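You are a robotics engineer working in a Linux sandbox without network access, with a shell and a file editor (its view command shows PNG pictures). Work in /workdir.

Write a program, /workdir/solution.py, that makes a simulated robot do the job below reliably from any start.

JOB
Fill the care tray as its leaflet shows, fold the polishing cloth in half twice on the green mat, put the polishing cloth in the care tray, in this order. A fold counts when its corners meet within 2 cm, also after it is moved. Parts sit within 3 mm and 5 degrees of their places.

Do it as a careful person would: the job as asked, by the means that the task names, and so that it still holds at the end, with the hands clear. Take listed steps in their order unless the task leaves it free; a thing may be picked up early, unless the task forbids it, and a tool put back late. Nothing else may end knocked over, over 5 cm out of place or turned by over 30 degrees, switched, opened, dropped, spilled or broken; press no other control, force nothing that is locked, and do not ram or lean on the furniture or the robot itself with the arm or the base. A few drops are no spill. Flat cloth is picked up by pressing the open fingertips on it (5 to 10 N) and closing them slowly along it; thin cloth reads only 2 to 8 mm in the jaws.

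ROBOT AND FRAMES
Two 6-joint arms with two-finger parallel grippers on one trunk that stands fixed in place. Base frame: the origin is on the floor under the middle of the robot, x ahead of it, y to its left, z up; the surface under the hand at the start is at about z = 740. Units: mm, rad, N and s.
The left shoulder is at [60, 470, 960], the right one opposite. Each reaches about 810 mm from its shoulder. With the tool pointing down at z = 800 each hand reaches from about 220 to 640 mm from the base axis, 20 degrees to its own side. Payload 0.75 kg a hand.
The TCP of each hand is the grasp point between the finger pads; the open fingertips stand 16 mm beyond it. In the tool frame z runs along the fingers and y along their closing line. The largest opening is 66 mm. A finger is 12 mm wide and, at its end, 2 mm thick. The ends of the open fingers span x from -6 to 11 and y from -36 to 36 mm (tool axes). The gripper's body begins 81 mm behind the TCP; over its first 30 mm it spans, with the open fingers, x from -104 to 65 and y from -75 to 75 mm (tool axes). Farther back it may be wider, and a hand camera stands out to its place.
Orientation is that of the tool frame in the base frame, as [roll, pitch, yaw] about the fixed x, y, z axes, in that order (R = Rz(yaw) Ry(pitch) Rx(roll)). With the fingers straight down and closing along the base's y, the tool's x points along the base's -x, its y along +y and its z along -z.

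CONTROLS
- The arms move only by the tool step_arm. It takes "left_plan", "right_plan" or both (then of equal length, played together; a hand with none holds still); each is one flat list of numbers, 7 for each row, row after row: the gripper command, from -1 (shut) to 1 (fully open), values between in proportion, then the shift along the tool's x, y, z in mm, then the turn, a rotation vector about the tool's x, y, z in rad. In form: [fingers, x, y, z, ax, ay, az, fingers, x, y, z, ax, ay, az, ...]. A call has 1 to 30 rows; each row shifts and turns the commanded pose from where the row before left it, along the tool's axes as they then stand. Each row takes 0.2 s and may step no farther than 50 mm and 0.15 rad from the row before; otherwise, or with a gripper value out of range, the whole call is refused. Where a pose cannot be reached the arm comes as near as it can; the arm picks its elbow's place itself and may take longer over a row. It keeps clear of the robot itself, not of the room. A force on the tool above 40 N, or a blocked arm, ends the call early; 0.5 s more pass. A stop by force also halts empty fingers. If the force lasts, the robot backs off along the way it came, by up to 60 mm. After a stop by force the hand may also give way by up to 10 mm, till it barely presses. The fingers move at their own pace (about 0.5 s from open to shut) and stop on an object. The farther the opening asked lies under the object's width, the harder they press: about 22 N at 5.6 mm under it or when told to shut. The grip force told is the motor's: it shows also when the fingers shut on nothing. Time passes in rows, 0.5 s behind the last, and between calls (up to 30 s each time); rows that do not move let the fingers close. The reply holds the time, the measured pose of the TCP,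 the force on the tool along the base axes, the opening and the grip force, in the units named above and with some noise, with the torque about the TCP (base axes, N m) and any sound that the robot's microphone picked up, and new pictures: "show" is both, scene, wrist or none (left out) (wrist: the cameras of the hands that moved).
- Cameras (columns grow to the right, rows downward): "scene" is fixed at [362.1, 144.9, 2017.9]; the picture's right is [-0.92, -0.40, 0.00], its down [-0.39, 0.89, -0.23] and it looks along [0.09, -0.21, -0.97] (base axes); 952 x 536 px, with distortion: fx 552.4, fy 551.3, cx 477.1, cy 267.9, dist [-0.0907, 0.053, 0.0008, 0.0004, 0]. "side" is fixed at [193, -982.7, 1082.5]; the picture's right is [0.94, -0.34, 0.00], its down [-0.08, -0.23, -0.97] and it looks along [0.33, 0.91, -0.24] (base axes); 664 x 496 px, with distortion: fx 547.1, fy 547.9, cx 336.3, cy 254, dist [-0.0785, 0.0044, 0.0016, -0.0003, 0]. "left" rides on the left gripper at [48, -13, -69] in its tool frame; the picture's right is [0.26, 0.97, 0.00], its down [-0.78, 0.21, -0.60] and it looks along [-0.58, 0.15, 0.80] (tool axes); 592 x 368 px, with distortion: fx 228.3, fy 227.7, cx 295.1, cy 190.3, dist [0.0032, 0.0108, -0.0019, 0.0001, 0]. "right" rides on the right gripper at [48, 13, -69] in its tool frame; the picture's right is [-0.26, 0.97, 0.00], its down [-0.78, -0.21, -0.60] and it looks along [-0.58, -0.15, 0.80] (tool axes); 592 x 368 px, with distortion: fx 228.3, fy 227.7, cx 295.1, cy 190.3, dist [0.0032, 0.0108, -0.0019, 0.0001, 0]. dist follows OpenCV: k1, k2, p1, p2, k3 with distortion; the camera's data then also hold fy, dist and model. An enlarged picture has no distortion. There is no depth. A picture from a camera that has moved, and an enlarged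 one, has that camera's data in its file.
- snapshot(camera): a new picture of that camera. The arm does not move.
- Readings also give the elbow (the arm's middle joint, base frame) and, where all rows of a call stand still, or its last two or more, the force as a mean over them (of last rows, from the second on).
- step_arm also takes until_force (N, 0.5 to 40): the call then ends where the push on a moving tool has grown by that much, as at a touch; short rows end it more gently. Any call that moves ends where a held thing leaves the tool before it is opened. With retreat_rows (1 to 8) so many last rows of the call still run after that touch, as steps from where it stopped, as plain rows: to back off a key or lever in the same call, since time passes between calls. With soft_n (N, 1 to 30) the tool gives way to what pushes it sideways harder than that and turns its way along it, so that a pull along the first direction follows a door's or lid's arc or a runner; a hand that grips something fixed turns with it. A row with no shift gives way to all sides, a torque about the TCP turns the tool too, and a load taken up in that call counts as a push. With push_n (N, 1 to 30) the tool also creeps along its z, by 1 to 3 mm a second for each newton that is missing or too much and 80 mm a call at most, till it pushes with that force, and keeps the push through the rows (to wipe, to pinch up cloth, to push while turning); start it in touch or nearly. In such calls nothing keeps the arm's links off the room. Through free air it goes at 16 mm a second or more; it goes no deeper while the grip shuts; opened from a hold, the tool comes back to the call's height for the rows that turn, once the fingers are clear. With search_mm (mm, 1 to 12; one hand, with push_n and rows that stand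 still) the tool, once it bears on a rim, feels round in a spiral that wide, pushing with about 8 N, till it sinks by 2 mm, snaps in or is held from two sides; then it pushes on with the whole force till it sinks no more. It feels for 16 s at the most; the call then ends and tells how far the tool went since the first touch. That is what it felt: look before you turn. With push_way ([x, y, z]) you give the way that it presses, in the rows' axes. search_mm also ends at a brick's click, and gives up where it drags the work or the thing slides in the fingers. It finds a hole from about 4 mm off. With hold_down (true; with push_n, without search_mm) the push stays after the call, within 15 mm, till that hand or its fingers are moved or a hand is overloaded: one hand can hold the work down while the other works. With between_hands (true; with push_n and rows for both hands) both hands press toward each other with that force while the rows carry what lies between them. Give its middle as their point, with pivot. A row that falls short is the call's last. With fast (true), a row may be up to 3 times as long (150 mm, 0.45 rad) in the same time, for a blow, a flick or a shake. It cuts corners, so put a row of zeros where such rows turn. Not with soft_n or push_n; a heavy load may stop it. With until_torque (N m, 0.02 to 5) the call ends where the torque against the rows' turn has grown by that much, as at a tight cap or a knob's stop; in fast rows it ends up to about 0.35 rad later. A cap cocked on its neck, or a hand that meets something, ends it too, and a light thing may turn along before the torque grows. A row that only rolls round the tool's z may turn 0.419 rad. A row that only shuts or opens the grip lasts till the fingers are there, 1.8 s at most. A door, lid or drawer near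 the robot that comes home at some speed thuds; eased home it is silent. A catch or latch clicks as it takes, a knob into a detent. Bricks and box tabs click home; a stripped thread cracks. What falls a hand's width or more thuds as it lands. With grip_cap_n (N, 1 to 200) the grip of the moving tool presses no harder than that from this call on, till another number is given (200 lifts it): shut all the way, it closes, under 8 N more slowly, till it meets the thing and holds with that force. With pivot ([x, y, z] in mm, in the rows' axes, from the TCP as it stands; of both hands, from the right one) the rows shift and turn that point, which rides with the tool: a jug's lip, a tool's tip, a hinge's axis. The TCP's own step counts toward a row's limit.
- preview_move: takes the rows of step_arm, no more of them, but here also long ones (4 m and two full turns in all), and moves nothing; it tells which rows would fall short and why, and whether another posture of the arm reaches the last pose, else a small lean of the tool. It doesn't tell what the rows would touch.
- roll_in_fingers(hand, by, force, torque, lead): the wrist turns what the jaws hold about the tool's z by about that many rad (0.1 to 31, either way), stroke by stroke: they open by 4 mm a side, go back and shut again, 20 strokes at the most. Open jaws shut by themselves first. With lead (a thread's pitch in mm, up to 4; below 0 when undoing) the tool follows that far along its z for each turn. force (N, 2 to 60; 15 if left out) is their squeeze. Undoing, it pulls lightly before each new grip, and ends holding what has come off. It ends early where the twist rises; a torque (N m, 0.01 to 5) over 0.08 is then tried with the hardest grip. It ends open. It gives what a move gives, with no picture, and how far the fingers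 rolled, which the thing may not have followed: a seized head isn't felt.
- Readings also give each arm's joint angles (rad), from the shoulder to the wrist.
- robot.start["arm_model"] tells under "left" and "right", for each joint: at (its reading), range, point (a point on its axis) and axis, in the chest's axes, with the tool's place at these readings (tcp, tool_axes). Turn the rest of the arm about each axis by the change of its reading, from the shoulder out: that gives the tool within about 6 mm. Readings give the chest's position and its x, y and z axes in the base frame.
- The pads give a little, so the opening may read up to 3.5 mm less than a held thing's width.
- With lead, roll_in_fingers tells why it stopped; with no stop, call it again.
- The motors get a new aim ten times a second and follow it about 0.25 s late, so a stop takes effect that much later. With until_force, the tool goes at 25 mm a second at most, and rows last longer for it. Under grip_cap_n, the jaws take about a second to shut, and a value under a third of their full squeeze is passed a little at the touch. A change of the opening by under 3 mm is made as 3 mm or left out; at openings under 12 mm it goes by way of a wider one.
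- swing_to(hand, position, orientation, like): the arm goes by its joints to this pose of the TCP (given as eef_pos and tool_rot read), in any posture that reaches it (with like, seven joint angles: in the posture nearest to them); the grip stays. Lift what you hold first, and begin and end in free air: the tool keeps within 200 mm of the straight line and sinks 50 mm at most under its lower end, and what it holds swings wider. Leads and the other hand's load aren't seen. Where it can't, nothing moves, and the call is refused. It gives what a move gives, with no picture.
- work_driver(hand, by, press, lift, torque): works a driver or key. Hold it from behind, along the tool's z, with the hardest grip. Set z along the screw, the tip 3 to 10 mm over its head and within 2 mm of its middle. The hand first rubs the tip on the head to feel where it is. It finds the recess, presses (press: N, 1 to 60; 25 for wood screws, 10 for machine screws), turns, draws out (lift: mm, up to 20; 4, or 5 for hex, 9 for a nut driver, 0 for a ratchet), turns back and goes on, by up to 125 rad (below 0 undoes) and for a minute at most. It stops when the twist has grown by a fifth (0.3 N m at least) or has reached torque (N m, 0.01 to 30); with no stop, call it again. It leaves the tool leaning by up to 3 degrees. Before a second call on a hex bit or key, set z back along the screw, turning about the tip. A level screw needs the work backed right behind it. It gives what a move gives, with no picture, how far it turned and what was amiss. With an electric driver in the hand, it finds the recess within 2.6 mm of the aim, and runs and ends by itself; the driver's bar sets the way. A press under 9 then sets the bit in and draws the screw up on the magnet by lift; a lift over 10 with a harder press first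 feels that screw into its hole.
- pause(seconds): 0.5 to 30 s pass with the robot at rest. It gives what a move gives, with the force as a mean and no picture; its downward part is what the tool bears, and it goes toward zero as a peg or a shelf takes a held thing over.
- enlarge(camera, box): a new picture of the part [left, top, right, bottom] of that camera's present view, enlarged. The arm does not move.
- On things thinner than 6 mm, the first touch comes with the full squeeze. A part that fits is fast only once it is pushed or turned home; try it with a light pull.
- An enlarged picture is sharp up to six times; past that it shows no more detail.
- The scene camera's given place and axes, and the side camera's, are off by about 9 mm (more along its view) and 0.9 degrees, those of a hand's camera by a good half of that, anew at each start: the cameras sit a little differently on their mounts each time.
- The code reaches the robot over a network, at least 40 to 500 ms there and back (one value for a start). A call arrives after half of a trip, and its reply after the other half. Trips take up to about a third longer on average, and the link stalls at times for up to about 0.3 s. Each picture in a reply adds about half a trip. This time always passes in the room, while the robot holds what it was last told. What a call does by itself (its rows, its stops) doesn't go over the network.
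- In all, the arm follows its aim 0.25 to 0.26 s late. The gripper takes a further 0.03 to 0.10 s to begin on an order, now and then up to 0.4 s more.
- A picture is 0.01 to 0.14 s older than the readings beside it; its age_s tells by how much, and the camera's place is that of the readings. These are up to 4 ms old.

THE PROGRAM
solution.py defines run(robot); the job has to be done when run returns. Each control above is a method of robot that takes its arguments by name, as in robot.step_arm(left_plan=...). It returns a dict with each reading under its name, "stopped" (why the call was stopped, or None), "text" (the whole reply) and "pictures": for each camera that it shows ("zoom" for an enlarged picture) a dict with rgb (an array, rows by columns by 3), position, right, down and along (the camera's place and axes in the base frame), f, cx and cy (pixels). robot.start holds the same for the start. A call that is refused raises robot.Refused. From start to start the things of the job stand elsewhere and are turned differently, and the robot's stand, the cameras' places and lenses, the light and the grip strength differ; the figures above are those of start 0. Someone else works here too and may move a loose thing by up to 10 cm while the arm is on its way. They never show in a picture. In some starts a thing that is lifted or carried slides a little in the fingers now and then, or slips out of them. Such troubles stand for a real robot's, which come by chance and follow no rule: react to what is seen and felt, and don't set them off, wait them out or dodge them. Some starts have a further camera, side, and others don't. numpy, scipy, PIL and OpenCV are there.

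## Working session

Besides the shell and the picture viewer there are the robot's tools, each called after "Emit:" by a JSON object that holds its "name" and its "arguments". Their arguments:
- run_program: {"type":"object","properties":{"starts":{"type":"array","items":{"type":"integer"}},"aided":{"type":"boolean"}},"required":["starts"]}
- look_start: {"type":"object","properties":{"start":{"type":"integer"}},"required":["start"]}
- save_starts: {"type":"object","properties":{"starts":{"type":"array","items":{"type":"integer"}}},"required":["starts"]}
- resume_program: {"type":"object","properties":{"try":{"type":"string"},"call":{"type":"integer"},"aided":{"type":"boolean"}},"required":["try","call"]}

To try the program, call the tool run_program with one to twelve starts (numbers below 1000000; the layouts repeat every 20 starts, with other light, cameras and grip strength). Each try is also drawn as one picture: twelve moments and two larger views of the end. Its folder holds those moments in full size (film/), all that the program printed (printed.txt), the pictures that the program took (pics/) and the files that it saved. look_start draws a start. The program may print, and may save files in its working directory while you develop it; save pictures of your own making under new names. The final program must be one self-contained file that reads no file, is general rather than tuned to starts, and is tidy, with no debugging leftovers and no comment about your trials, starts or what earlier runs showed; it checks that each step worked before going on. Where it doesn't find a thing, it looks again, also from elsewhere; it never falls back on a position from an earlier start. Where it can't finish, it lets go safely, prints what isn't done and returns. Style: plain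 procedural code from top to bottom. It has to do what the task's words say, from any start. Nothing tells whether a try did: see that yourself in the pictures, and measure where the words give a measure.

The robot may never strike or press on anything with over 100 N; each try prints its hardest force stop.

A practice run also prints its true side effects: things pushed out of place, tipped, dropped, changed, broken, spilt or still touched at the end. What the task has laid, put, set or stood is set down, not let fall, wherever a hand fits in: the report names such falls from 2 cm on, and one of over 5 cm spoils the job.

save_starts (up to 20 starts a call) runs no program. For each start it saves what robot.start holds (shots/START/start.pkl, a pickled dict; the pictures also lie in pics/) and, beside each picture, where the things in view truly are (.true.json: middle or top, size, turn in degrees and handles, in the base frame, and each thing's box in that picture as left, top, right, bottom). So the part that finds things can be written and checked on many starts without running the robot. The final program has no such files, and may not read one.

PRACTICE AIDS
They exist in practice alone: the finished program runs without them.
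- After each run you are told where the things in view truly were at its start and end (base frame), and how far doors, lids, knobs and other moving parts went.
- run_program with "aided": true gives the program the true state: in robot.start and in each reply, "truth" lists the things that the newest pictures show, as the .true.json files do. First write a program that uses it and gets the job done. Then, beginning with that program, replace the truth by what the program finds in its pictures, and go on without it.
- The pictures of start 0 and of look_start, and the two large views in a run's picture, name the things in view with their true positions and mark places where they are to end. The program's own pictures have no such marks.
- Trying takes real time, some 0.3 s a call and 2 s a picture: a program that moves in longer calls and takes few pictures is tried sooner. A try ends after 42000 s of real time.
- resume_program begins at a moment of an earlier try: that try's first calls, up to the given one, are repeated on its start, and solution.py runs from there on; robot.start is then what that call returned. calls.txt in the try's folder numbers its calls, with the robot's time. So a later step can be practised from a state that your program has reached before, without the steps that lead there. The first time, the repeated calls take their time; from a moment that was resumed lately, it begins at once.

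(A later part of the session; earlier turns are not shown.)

View /workdir/v/a.png

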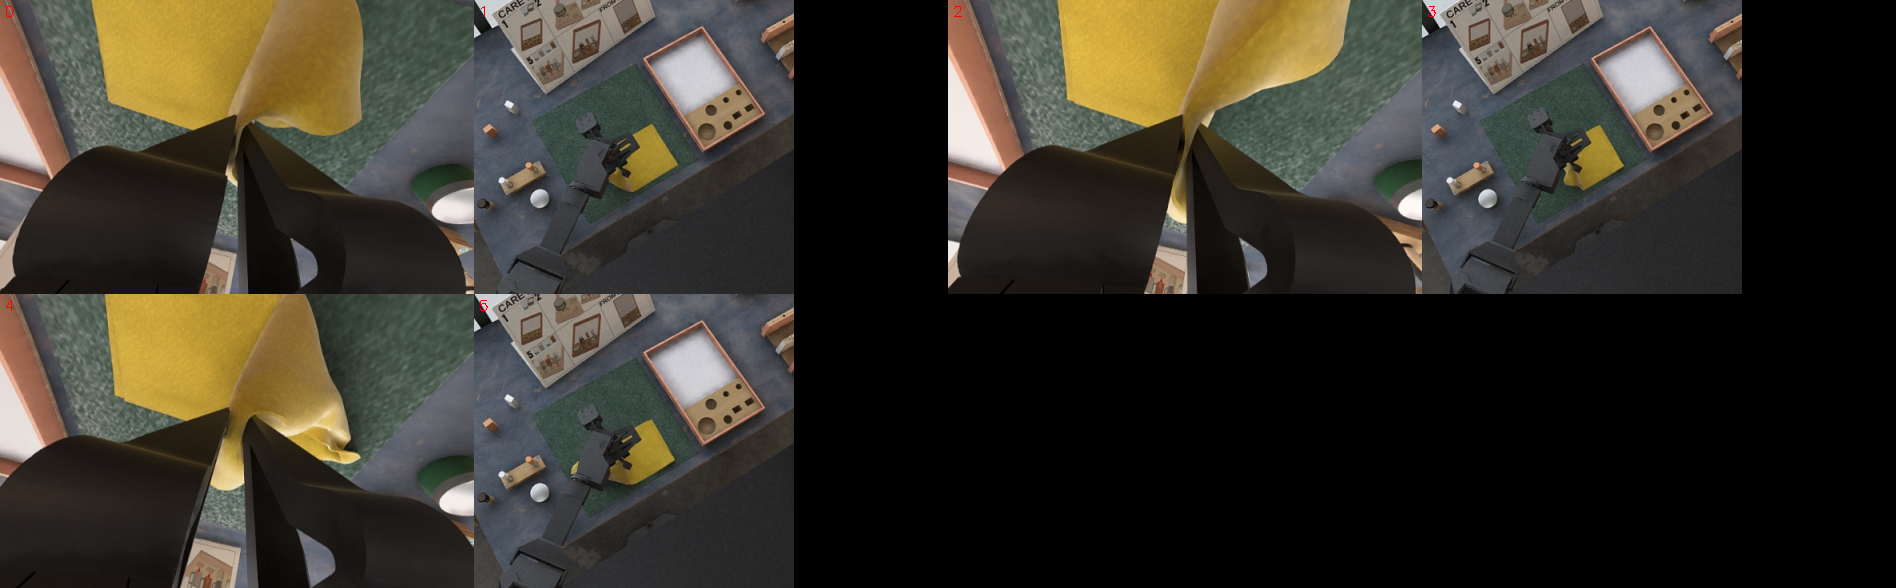

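```bash
cd /workdir && wc -l s*_*.py && cat s0_head.py s6_cloth.py
```

```text
  144 s0_head.py
  210 s1_arm.py
  291 s2_eye.py
  134 s3_survey.py
  202 s4_parts_eye.py
  452 s5_parts.py
  263 s6_cloth.py
 1696 total
"""Fill the care tray, fold the polishing cloth twice and lay it in the tray.

Lengths are in mm. A pose is a 4 x 4 matrix in the base frame. A hand's pose is that of its
tip frame: the tool's axes, with the origin midway between the two fingertips.
"""
import re
from types import SimpleNamespace

import cv2
import numpy as np
from scipy import ndimage
from scipy.spatial.transform import Rotation

HANDS = ("left", "right")
SIDE = {"left": 1, "right": -1}
UP = np.array([0.0, 0.0, 1.0])
ANY_TURN = np.radians(np.arange(0, 360, 15))

# The robot.
TIP = np.array([3.8, 0.0, 16.0])            # the tip frame's origin, from the TCP
OPEN = 66.0
HAND_BODY = [((-30, 30), (-75, 75), (-97, -108)), ((38, 66), (-32, 32), (-76, -100)), ((-110, -30), (-40, 40), (-112, -123))]
MOVING_JOINTS = [0, 1, 3, 4, 5, 6]
FRICTION = np.radians([0.14, 0.05, 0.42, 0.18, 0.22, 0.18])     # how far a joint trails its aim,
LOAD_FRICTION = np.radians([0.0, 0.48, 0.0, 0.0, 0.0, 0.0])     # how much more for a lever of 300 mm,
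DROOP = np.radians([0.0, 0.62, 0.53, 0.4, 0.4, 0.0])            # and its sag for that lever

# The bench. Heights count from the bench top, places in the tray from the tray's middle.
BENCH_Z = 740.0
MAT_HALF, MAT_TOP, CLOTH_TOP = (175.0, 180.0), 2.0, 3.6
TRAY_HALF, TRAY_TOP, TRAY_FLOOR, TRAY_WALL = (165.0, 106.0), 30.0, 4.0, 6.0
INSERT_TOP, INSERT_END, HOLE_DEPTH = 22.0, -48.0, 16.0
BAY_MIDDLE = (56.0, 0.0)
CLEARANCE = 0.7
PINCH_INSET = 22.0                          # how far inside its side edges the flat cloth is pinched
LAYER = 0.7                                 # the thickness of a layer of cloth under a fingertip
JOG = [54.8, 51.1, 47.4, 43.7, 40.0]        # a scoop's openings along the mat; then with the outer tip's heights
TURN_UP = [(36.3, 0), (36.3, 0), (36.3, 2), (36.3, 5), (36.3, 8), (36.3, 11), (32.6, 13), (28.9, 13.5), (25.2, 12.5), (21.5, 10.5),
           (17.8, 7.5), (14.1, 5), (14.1, 3.2), (14.1, 1.5), (14.1, 0)]
FIRST_FOLD = [(10, 155, 0, 0), (0, 125, 10, 0), (-60, 75, 30, 0), (-110, 30, 40, 0), (-145, 12, 40, 0), (-145, 12, 40, 4), (-150, 130, 0, -10)]

# The parts, in the leaflet's order. Round ones are stacks of (colour, from height, to height,
# lower radius, upper radius); the sticks are boxes. "hole" is the place shown on the leaflet,
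# "width" what goes into that hole, and "grips" the heights at which the fingertips may hold.
PARTS = {
    "polish tin": dict(hole=(-121, 66), width=50, height=36, grips=(31,), stack=[
        ("green", 0, 26, 25, 25), ("grey", 26, 35, 25.5, 25.5), ("white", 35, 35.1, 25.5, 25.5)]),
    "wax brush": dict(hole=(-136, 4), width=24, height=82, grips=(34, 50), stack=[
        ("wood", 0, 30, 10.8, 12), ("wood", 30, 44, 12, 11), ("grey", 44, 56, 11, 11),
        ("black", 56, 76, 10, 13.3), ("black", 76, 82, 13.3, 10.5)]),
    "oil bottle": dict(hole=(-73, 20), width=32, height=88.4, grips=(42, 54), stack=[
        ("amber", 0, 3, 14.5, 16), ("amber", 3, 60, 16, 16), ("amber", 60, 72, 16, 9.5),
        ("white", 72, 87.4, 9.7, 9.7), ("white", 87.4, 88.4, 9.7, 8.7)]),
    "beech pen": dict(hole=(-69, -35), width=16, height=96, grips=(48, 74), stack=[
        ("labelled", 0, 62, 8, 8), ("beech", 62, 94.5, 8.5, 8.5), ("beech", 94.5, 96, 8.5, 7.6)]),
    "white pen": dict(hole=(-69, -80), width=16, height=96, grips=(48, 74), stack=[
        ("labelled", 0, 62, 8, 8), ("white", 62, 94.5, 8.5, 8.5), ("white", 94.5, 96, 8.5, 7.6)]),
    "beech stick": dict(hole=(-124, -36), box=(8, 12), width=24, height=60, grips=(40, 51), colour="beech"),
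    "white stick": dict(hole=(-124, -80), box=(8, 12), width=24, height=60, grips=(40, 51), colour="white"),
}
STAND = dict(box=(20, 60), height=22, colour="wood")

# Colours as (brightness, red over green, blue over green) in logs, against the mat, and their spread.
COLOURS = {
    "white": ((0.38, 0.24, 0.07), (0.2, 0.05, 0.06)), "beech": ((0.16, 0.56, -0.19), (0.26, 0.085, 0.08)),
    "amber": ((-0.25, 0.64, -0.25), (0.2, 0.11, 0.18)), "wood": ((0.1, 0.4, -0.17), (0.26, 0.045, 0.06)),
    "black": ((-0.36, 0.32, 0.05), (0.25, 0.05, 0.06)), "green": ((-0.28, -0.11, -0.05), (0.18, 0.1, 0.07)),
}

# Where the unknowns lie in the vector that the pictures refine.
MAT, TRAY, SCENE = slice(0, 4), slice(4, 7), slice(7, 13)
ARM = {"left": slice(13, 37), "right": slice(37, 61)}
UNKNOWNS = 61
SLACK_SPREAD = np.r_[[0.5] * 3, np.radians([0.12] * 3)]


class Stuck(Exception):
    """The job cannot go on."""


class Setback(Exception):
    """A step did not work: lift the hands, look again and repeat it."""


# ---------------------------------------------------------------- geometry

def turn(vector):
    return cv2.Rodrigues(np.asarray(vector, float))[0]


def turn_of(matrix):
    return Rotation.from_matrix(matrix).as_rotvec()


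def frame(place, axes=None):
    pose = np.eye(4)
    pose[:3, 3] = place
    if axes is not None:
        pose[:3, :3] = axes
    return pose


def carry(pose, points):
    return np.asarray(points, float) @ pose[:3, :3].T + pose[:3, 3]
< truncated lines 166-177 >
..., :3].T)]


def heading(angle):
    return np.array([np.cos(angle), np.sin(angle), 0.0])


def bearing(vector):
    return np.arctan2(vector[1], vector[0])


def wrap(angle, period=2 * np.pi):
    return (angle + period / 2) % period - period / 2


def unit(vectors):
    return vectors / (np.linalg.norm(vectors, axis=-1, keepdims=True) + 1e-12)


def squared_up(matrix):
    u, _, v = np.linalg.svd(matrix)
    return u @ v


def hand_axes(yaw, lean=0.0, side_lean=0.0):
    """Fingers down, the camera looking toward yaw; a lean swings the fingertips that way."""
    return turn(UP * yaw) @ turn([side_lean, 0, 0]) @ turn([0, -lean, 0]) @ np.diag([-1.0, 1.0, -1.0])


# ---------------------------------------------------------------- seeing the cloth

def cloth_points(w, view, middle, half, step):
    """The points of a level grid that the cloth covers in this picture."""
    grid = ground_grid(middle, half, step, bench_z(w) + CLOTH_TOP)
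    patch = ndimage.binary_opening(is_yellow(colours_at(view, grid)), np.ones((3, 3)))
    return grid[ndimage.binary_fill_holes(largest_patch(ndimage.binary_closing(patch, iterations=round(5 / step))))]


def see_cloth(w):
    """The corners of the cloth's outline (near left, near right, far right, far left), and its area."""
    for hand in HANDS:
        park(w, hand)
    points = cloth_points(w, look(w, "scene"), mat_pose(w)[:3, 3], (350, 600), 3)
    if len(points) < 300:
        raise Setback("the cloth was not found")
    middle, half = (points.min(0) + points.max(0)) / 2, np.ptp(points, axis=0)[:2] / 2 + 25
    points = cloth_points(w, look(w, "scene", ground_grid(middle, half, 20, middle[2]).reshape(-1, 3)), middle, half, 0.7)
    yaw = wrap(np.radians(cv2.minAreaRect(points[:, :2].astype(np.float32))[2]), np.pi / 2)
    corners = np.array([points[(points @ heading(yaw + np.radians(angle))).argmax()] for angle in (135, -135, -45, 45)])
    note('   cloth', carry(np.linalg.inv(mat_pose(w)), corners)[:, :2].round().astype(int).tolist(), 'area', round(len(points) * 0.49 / 100))
    return corners, points


def on_outline(points, spot, inward):
    """This spot, moved along `inward` onto the mat at the cloth's outermost edge."""
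    near = points[np.abs((points - spot) @ np.cross(UP, inward)) < 10]
    return spot + inward * ((near - spot) @ inward).min() + UP * (MAT_TOP - CLOTH_TOP)


# ---------------------------------------------------------------- gripping the cloth

def can_follow(w, hand, poses, gap):
    """Whether the arm can pass through these poses with the hand's body clear of everything."""
    points = hand_points(gap)
    body = points[points[:, 2] < -20]
    way = [nudged(a, difference(b, a) * share) for a, b in zip(poses, poses[1:]) for share in np.linspace(0, 1, 2 + int(np.linalg.norm(difference(b, a)[:3]) / 15))]
    return (within_reach(w, hand, poses[0]) and all(reach_to_spare(w, hand, pose, True) > 12 for pose in way)
            and all(room_around(w, carry(pose, body)) > 7 for pose in way[::2]))


def pressing(w, hand, force):
    """The options for pressing down, and a little toward the shoulder, or the soft arm would skid outward."""
    pose = true_pose(w, hand)
    way = unit(-UP - 0.45 * heading(bearing(pose[:3, 3] - w.arms[hand].shoulder))) @ pose[:3, :3]
    return dict(push_n=force, push_way=[float(value) for value in way])


def land(w, hand, pose, opening):
    """Bring the open fingertips down on this pose till they touch."""
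    w.arms[hand].gap = opening
    travel(w, hand, shifted(pose, UP * 18))
    for attempt in range(3):
        glide(w, {hand: [shifted(pose, UP * 7)]}, 4)
        miss = carry(np.linalg.inv(pose), true_pose(w, hand)[:3, 3] - UP * 7)
        if np.abs(miss[:2]).max() < 2.5 or attempt == 2:
            break
        glide(w, {hand: [shifted(pose, UP * 35), shifted(pose, UP * 18)]}, 8)
    glide(w, {hand: [shifted(pose, -UP * 5)]}, 3, until_force=4)


def shut_on_cloth(w, hand):
    """Ease the push, so that the fingers can slide, and shut them."""
    arm = w.arms[hand]
    set_gap(w, {hand: [arm.gap] * 3 + [0, 0]}, **pressing(w, hand, 1.0))
    if w.reading[hand + "_finger_force"] < 10:
        note('   weak', w.reading[hand + "_finger_gap"], w.reading[hand + "_finger_force"])
        set_gap(w, {hand: [w.reading[hand + "_finger_gap"] + 4.5, 0, 0]})
    note('   shut', w.reading[hand + "_finger_gap"], round(w.reading[hand + '_finger_force']))
    if w.reading[hand + "_finger_gap"] < 1.2:
        set_gap(w, {hand: [30, 30]})
        raise Setback(f"the {hand} hand did not get the cloth")
    arm.load = w.reading[hand + "_finger_gap"]


def pinch(w, hand, pose, opening):
    """Press the open fingertips on flat cloth and close them slowly along it."""
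    land(w, hand, pose, opening)
    gaps = np.linspace(opening, 14, int((opening - 10) / 3.3))
    play(w, {hand: [true_pose(w, hand)] * len(gaps)}, {hand: gaps}, **pressing(w, hand, 9.0))
    shut_on_cloth(w, hand)


def fingertips(w, hand, inward):
    """The outer and the inner fingertip."""
    tips = carry(true_pose(w, hand), [(0, side * w.reading[hand + "_finger_gap"] / 2, 0) for side in (1, -1)])
    return tips[np.argsort(tips @ inward)]


def rocked(pin, inward, axes, gap, climb):
    """The pose with the inner fingertip at `pin`, and by `climb` higher than the outer one."""
    tilt = turn(np.cross(inward, UP) * np.arcsin(climb / gap))
    return frame(pin - tilt @ inward * gap / 2, tilt @ axes)


def rock(w, hand, inward, steps, force):
    """While pressing, go through these steps: the opening, and the heights of the outer and the inner tip."""
    outer, inner = fingertips(w, hand, inward)
    level = turn(np.cross(UP, inward) * np.arcsin(unit(inner - outer)[2])) @ true_pose(w, hand)[:3, :3]
    steps = [(w.arms[hand].gap, outer[2], inner[2])] + steps
    track = [rocked(np.r_[inner[:2], high], inward, level, gap, high - low) for gap, low, high in steps]
    play(w, {hand: track}, {hand: [gap for gap, _, _ in steps]}, **pressing(w, hand, force))
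    return fingertips(w, hand, inward)[:, 2]


def scoop_way(edge, inward, axes, layers):
    """The first, the most tilted and the last pose of a scoop at this point of the cloth's edge."""
    pin = edge + inward * (JOG[0] - 8) + UP * LAYER * layers
    return [rocked(pin, inward, axes, gap, LAYER * layers - height) for gap, height in ((JOG[0], 2.5), TURN_UP[-7], TURN_UP[-1])]


def scoop(w, hand, first, inward, layers):
    """Take all layers at their edge, as one turns pages.

    The outer fingertip first pushes them even. Then the inner one pins them, while the outer one,
    a hair above the mat, bends their ends, turns them up and goes under them."""
    land(w, hand, first, JOG[0])
    top = fingertips(w, hand, inward)[1, 2] - 0.2
    floor = top - LAYER * layers
    u0 = fingertips(w, hand, inward)[0] @ inward
    where = lambda tag: note('  ', tag, (fingertips(w, hand, inward) @ inward - u0 - 8).round(1), (fingertips(w, hand, inward)[:, 2] - floor).round(1), w.reading[hand + '_force'])
    floor, inner = rock(w, hand, inward, [(JOG[0], floor, top)] + [(gap, floor, top + 2.5) for gap in JOG + JOG[-1:]], 3.0)
    where(f'jog thick {top - floor:.1f}')
    for _ in range(3):
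        outer, inner = rock(w, hand, inward, [(JOG[-1], floor + 0.4, top)], 7.0)
        where('level')
        if inner - outer < top - floor - 0.15:
            break
    rock(w, hand, inward, [(gap, outer + height, inner) for gap, height in getattr(w, 'turn_up', TURN_UP)], 7.0)
    where('up')
    shut_on_cloth(w, hand)


def mat_shows(w, camera, spots):
    """Whether the bare mat is seen at most of these spots."""
    view = look(w, camera)
    tints = sample(cv2.blur(view.tint, (3, 3)), project(view, spots))
    green = (np.linalg.norm((tints - w.casts[camera])[:, 1:], axis=1) < 0.13) & (sample(view.hidden, project(view, spots)) == 0)
    note('   mat shows', camera, green.mean().round(2))
    return green.mean() > 0.4


def lift_edge(w, hand, edge, inward, way):
    """Lift the scooped edge along this way. If a layer stays on the mat, lay the others back on it."""
    grip = true_pose(w, hand)
    glide(w, {hand: [shifted(grip, UP * 15 + inward * 4)]}, 8)
    glide(w, {hand: way}, 12)
    spots = np.array([edge + inward * along + heading(w.state[3]) * aside for along in range(24, 50, 3) for aside in range(-10, 51, 3)])
    note('   lifted', w.reading[hand + '_finger_gap'], round(w.reading[hand + '_finger_force']))
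    _film(w, hand)
    if not (mat_shows(w, hand, spots) | mat_shows(w, "scene", spots)) or getattr(w, 'trial', 0):
        glide(w, {hand: way[-2::-1] + [shifted(grip, UP * 6 - inward * 6)]}, 10)
        release(w, [hand], 32, lambda pose: UP * 80)
        raise Setback("a layer of the cloth stayed on the mat")


def release(w, hands, opening, back):
    """Open the fingers only a little, so that the layers stay, and draw them back along themselves."""
    set_gap(w, {hand: np.linspace(12, opening, 4) for hand in hands})
    glide(w, {hand: [shifted(true_pose(w, hand), back(true_pose(w, hand)))] for hand in hands}, 12)


# ---------------------------------------------------------------- folding

def fold_first(w):
    """Pinch both ends of the middle line, lift till the halves hang together, and lay them down toward the robot."""
    corners, points = see_cloth(w)
    middles = {"left": corners[[0, 3]].mean(0), "right": corners[[1, 2]].mean(0)}
    across = unit(middles["left"] - middles["right"])
    half = np.linalg.norm(corners[[0, 1]] - corners[[3, 2]], axis=1).mean() / 2 - PINCH_INSET + 5

    def way(hand, shift, first_lean, last_lean):
        side = SIDE[hand]
        grip = frame(middles[hand] - side * PINCH_INSET * across + np.cross(across, UP) * getattr(w, 'off', 0), hand_axes(bearing(-side * across), np.radians(first_lean)))
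        poses = [mat_pose(w) @ frame((x, shift + side * (half - ease), z), turn([0, -np.radians(tilt), 0]) @ hand_axes(
            -side * np.pi / 2, np.radians(np.interp(x, (-60, 10), (last_lean, first_lean))))) for x, z, tilt, ease in FIRST_FOLD]
        return [grip] + poses[:-1] + [poses[-2] @ frame(UP * -45), poses[-1]]

    def best_way(hand, shift):
        leans = sorted((abs(first - 20) + abs(last - 20) + abs(first - last), first, last) for first in range(16, 45, 4) for last in range(4, 29, 4))
        ways = ((price, way(hand, shift, first, last)) for price, first, last in leans)
        return next(((price, poses) for price, poses in ways if can_follow(w, hand, poses, 30)), (np.inf, None))

    plans = {shift: {hand: best_way(hand, shift) for hand in HANDS} for shift in (10, 20, 30)}
    shift = min(plans, key=lambda shift: sum(price for price, _ in plans[shift].values()) + abs(shift - 18) / 2)
    ways = {hand: poses for hand, (_, poses) in plans[shift].items()}
    if None in ways.values():
        raise Stuck("the cloth is out of reach")
    note('fold 1: shift', shift, 'leans', [round(np.degrees(np.arcsin(abs(ways[h][k][1, 2])))) for h in HANDS for k in (1, -1)], 'half', round(half, 1))
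    for hand in HANDS:
        for opening in (37.0, 41.0, 46.0):
            try:
                pinch(w, hand, ways[hand][0], opening)
                break
            except Setback:
                note('   pinch failed', opening)
    glide(w, {hand: [shifted(true_pose(w, hand), UP * 90), ways[hand][1]] for hand in HANDS}, 15)
    note('   hang', np.linalg.norm((true_pose(w, 'left') - true_pose(w, 'right'))[:3, 3]).round(1), [w.reading[h + k] for h in HANDS for k in ('_finger_gap', '_finger_force')])
    _hang(w)
    glide(w, {hand: ways[hand][1:6] for hand in HANDS}, 12)
    glide(w, {hand: ways[hand][6:7] for hand in HANDS})
    set_gap(w, {hand: np.linspace(8, 22, 4) for hand in HANDS})
    glide(w, {hand: [true_pose(w, hand) @ frame(UP * -45), ways[hand][-1]] for hand in HANDS}, 15)


def fold_second(w):
    """Scoop up the middle of the left edge, both layers, and carry it over to the right one."""
    corners, points = see_cloth(w)
    _judge(w, 'FOLD1')
    inward = unit(corners[2] - corners[3])
    edge = on_outline(points, corners[[0, 3]].mean(0), inward)
    yaw, length = bearing(inward) + np.pi / 2, 2 * (corners[[2, 3]].mean(0) - edge) @ inward

    def way(lean):
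        steps = [(80, 60, 6), (135, 105, 10), (190, 72, 17), (length - getattr(w, 'short', 36), 18, 24)]
        return scoop_way(edge, inward, hand_axes(yaw, lean), 2) + [
            frame(edge + along * inward + UP * z, hand_axes(yaw, lean, -np.radians(tilt))) for along, z, tilt in steps]

    plans = ((hand, way(lean)) for lean in np.radians([0, 8, 15, 22, 30, 38]) for hand in HANDS)
    hand, poses = next((plan for plan in plans if can_follow(w, *plan, 40)), (None, None))
    if hand is None:
        raise Stuck("the folded cloth is out of reach")
    note('fold 2:', hand, 'lean', np.degrees(np.arcsin(poses[-1][0, 2])).round(), 'length', round(length))
    scoop(w, hand, poses[0], inward, 2)
    skid = (true_pose(w, hand) - poses[2])[:3, 3]
    note('   skid', skid.round())
    poses = [shifted(pose, skid @ heading(yaw) * heading(yaw)) for pose in poses[3:]]
    lift_edge(w, hand, edge, inward, poses[:2])
    glide(w, {hand: poses[2:]}, 12)
    note('   laid', (true_pose(w, hand) - poses[-1])[:3, 3].round(), w.reading[hand + '_finger_gap'])
    _film(w, hand)
    release(w, [hand], 40, lambda pose: UP * 80)


def stow_cloth(w, share=0.5):
    """Scoop up all four layers at their open side, let them hang over the bay and lay them down in it."""
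    corners, points = see_cloth(w)
    _judge(w, 'FOLD2')
    follow_tray(w)
    hand, inward = "right", unit(np.cross(corners[1] - corners[2], UP))
    edge = on_outline(points, corners[2] + (corners[1] - corners[2]) * share, inward)
    yaw = bearing(inward) - np.pi / 2
    aside = (edge - corners.mean(0)) @ heading(yaw)

    def way(lean):
        lifts = [(80, 60, 12), (130, 120, 15), (130, 160, 15)]
        steps = [(55, 160, 15), (58, 112, 17), (30, 74, 20), (-2, 42, 22), (-38, 13, 22)]
        return scoop_way(edge, inward, hand_axes(yaw, lean), 4) + [
            frame(edge + along * inward + UP * z, hand_axes(yaw, lean, np.radians(tilt))) for along, z, tilt in lifts] + [
            tray_pose(w) @ frame((BAY_MIDDLE[0] + aside, y, TRAY_FLOOR + z), hand_axes(0, lean, np.radians(tilt))) for y, z, tilt in steps]

    poses = next((poses for poses in map(way, np.radians([0, 8, 15, 22, 30, 38])) if can_follow(w, hand, poses, 30)), None)
    if poses is None:
        raise Stuck("the folded cloth is out of reach")
    note('carry:', share, 'lean', np.degrees(np.arcsin(poses[-1][0, 2])).round())
    scoop(w, hand, poses[0], inward, 4)
    lift_edge(w, hand, edge, inward, poses[3:5])
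    glide(w, {hand: poses[5:7]}, 20)
    note('   over', w.reading[hand + '_finger_gap'])
    glide(w, {hand: poses[7:]}, 10); _film(w, hand)
    release(w, [hand], 32, lambda pose: -60 * pose[:3, 2])
    see_cloth(w)
    _judge(w, 'BAY')
```

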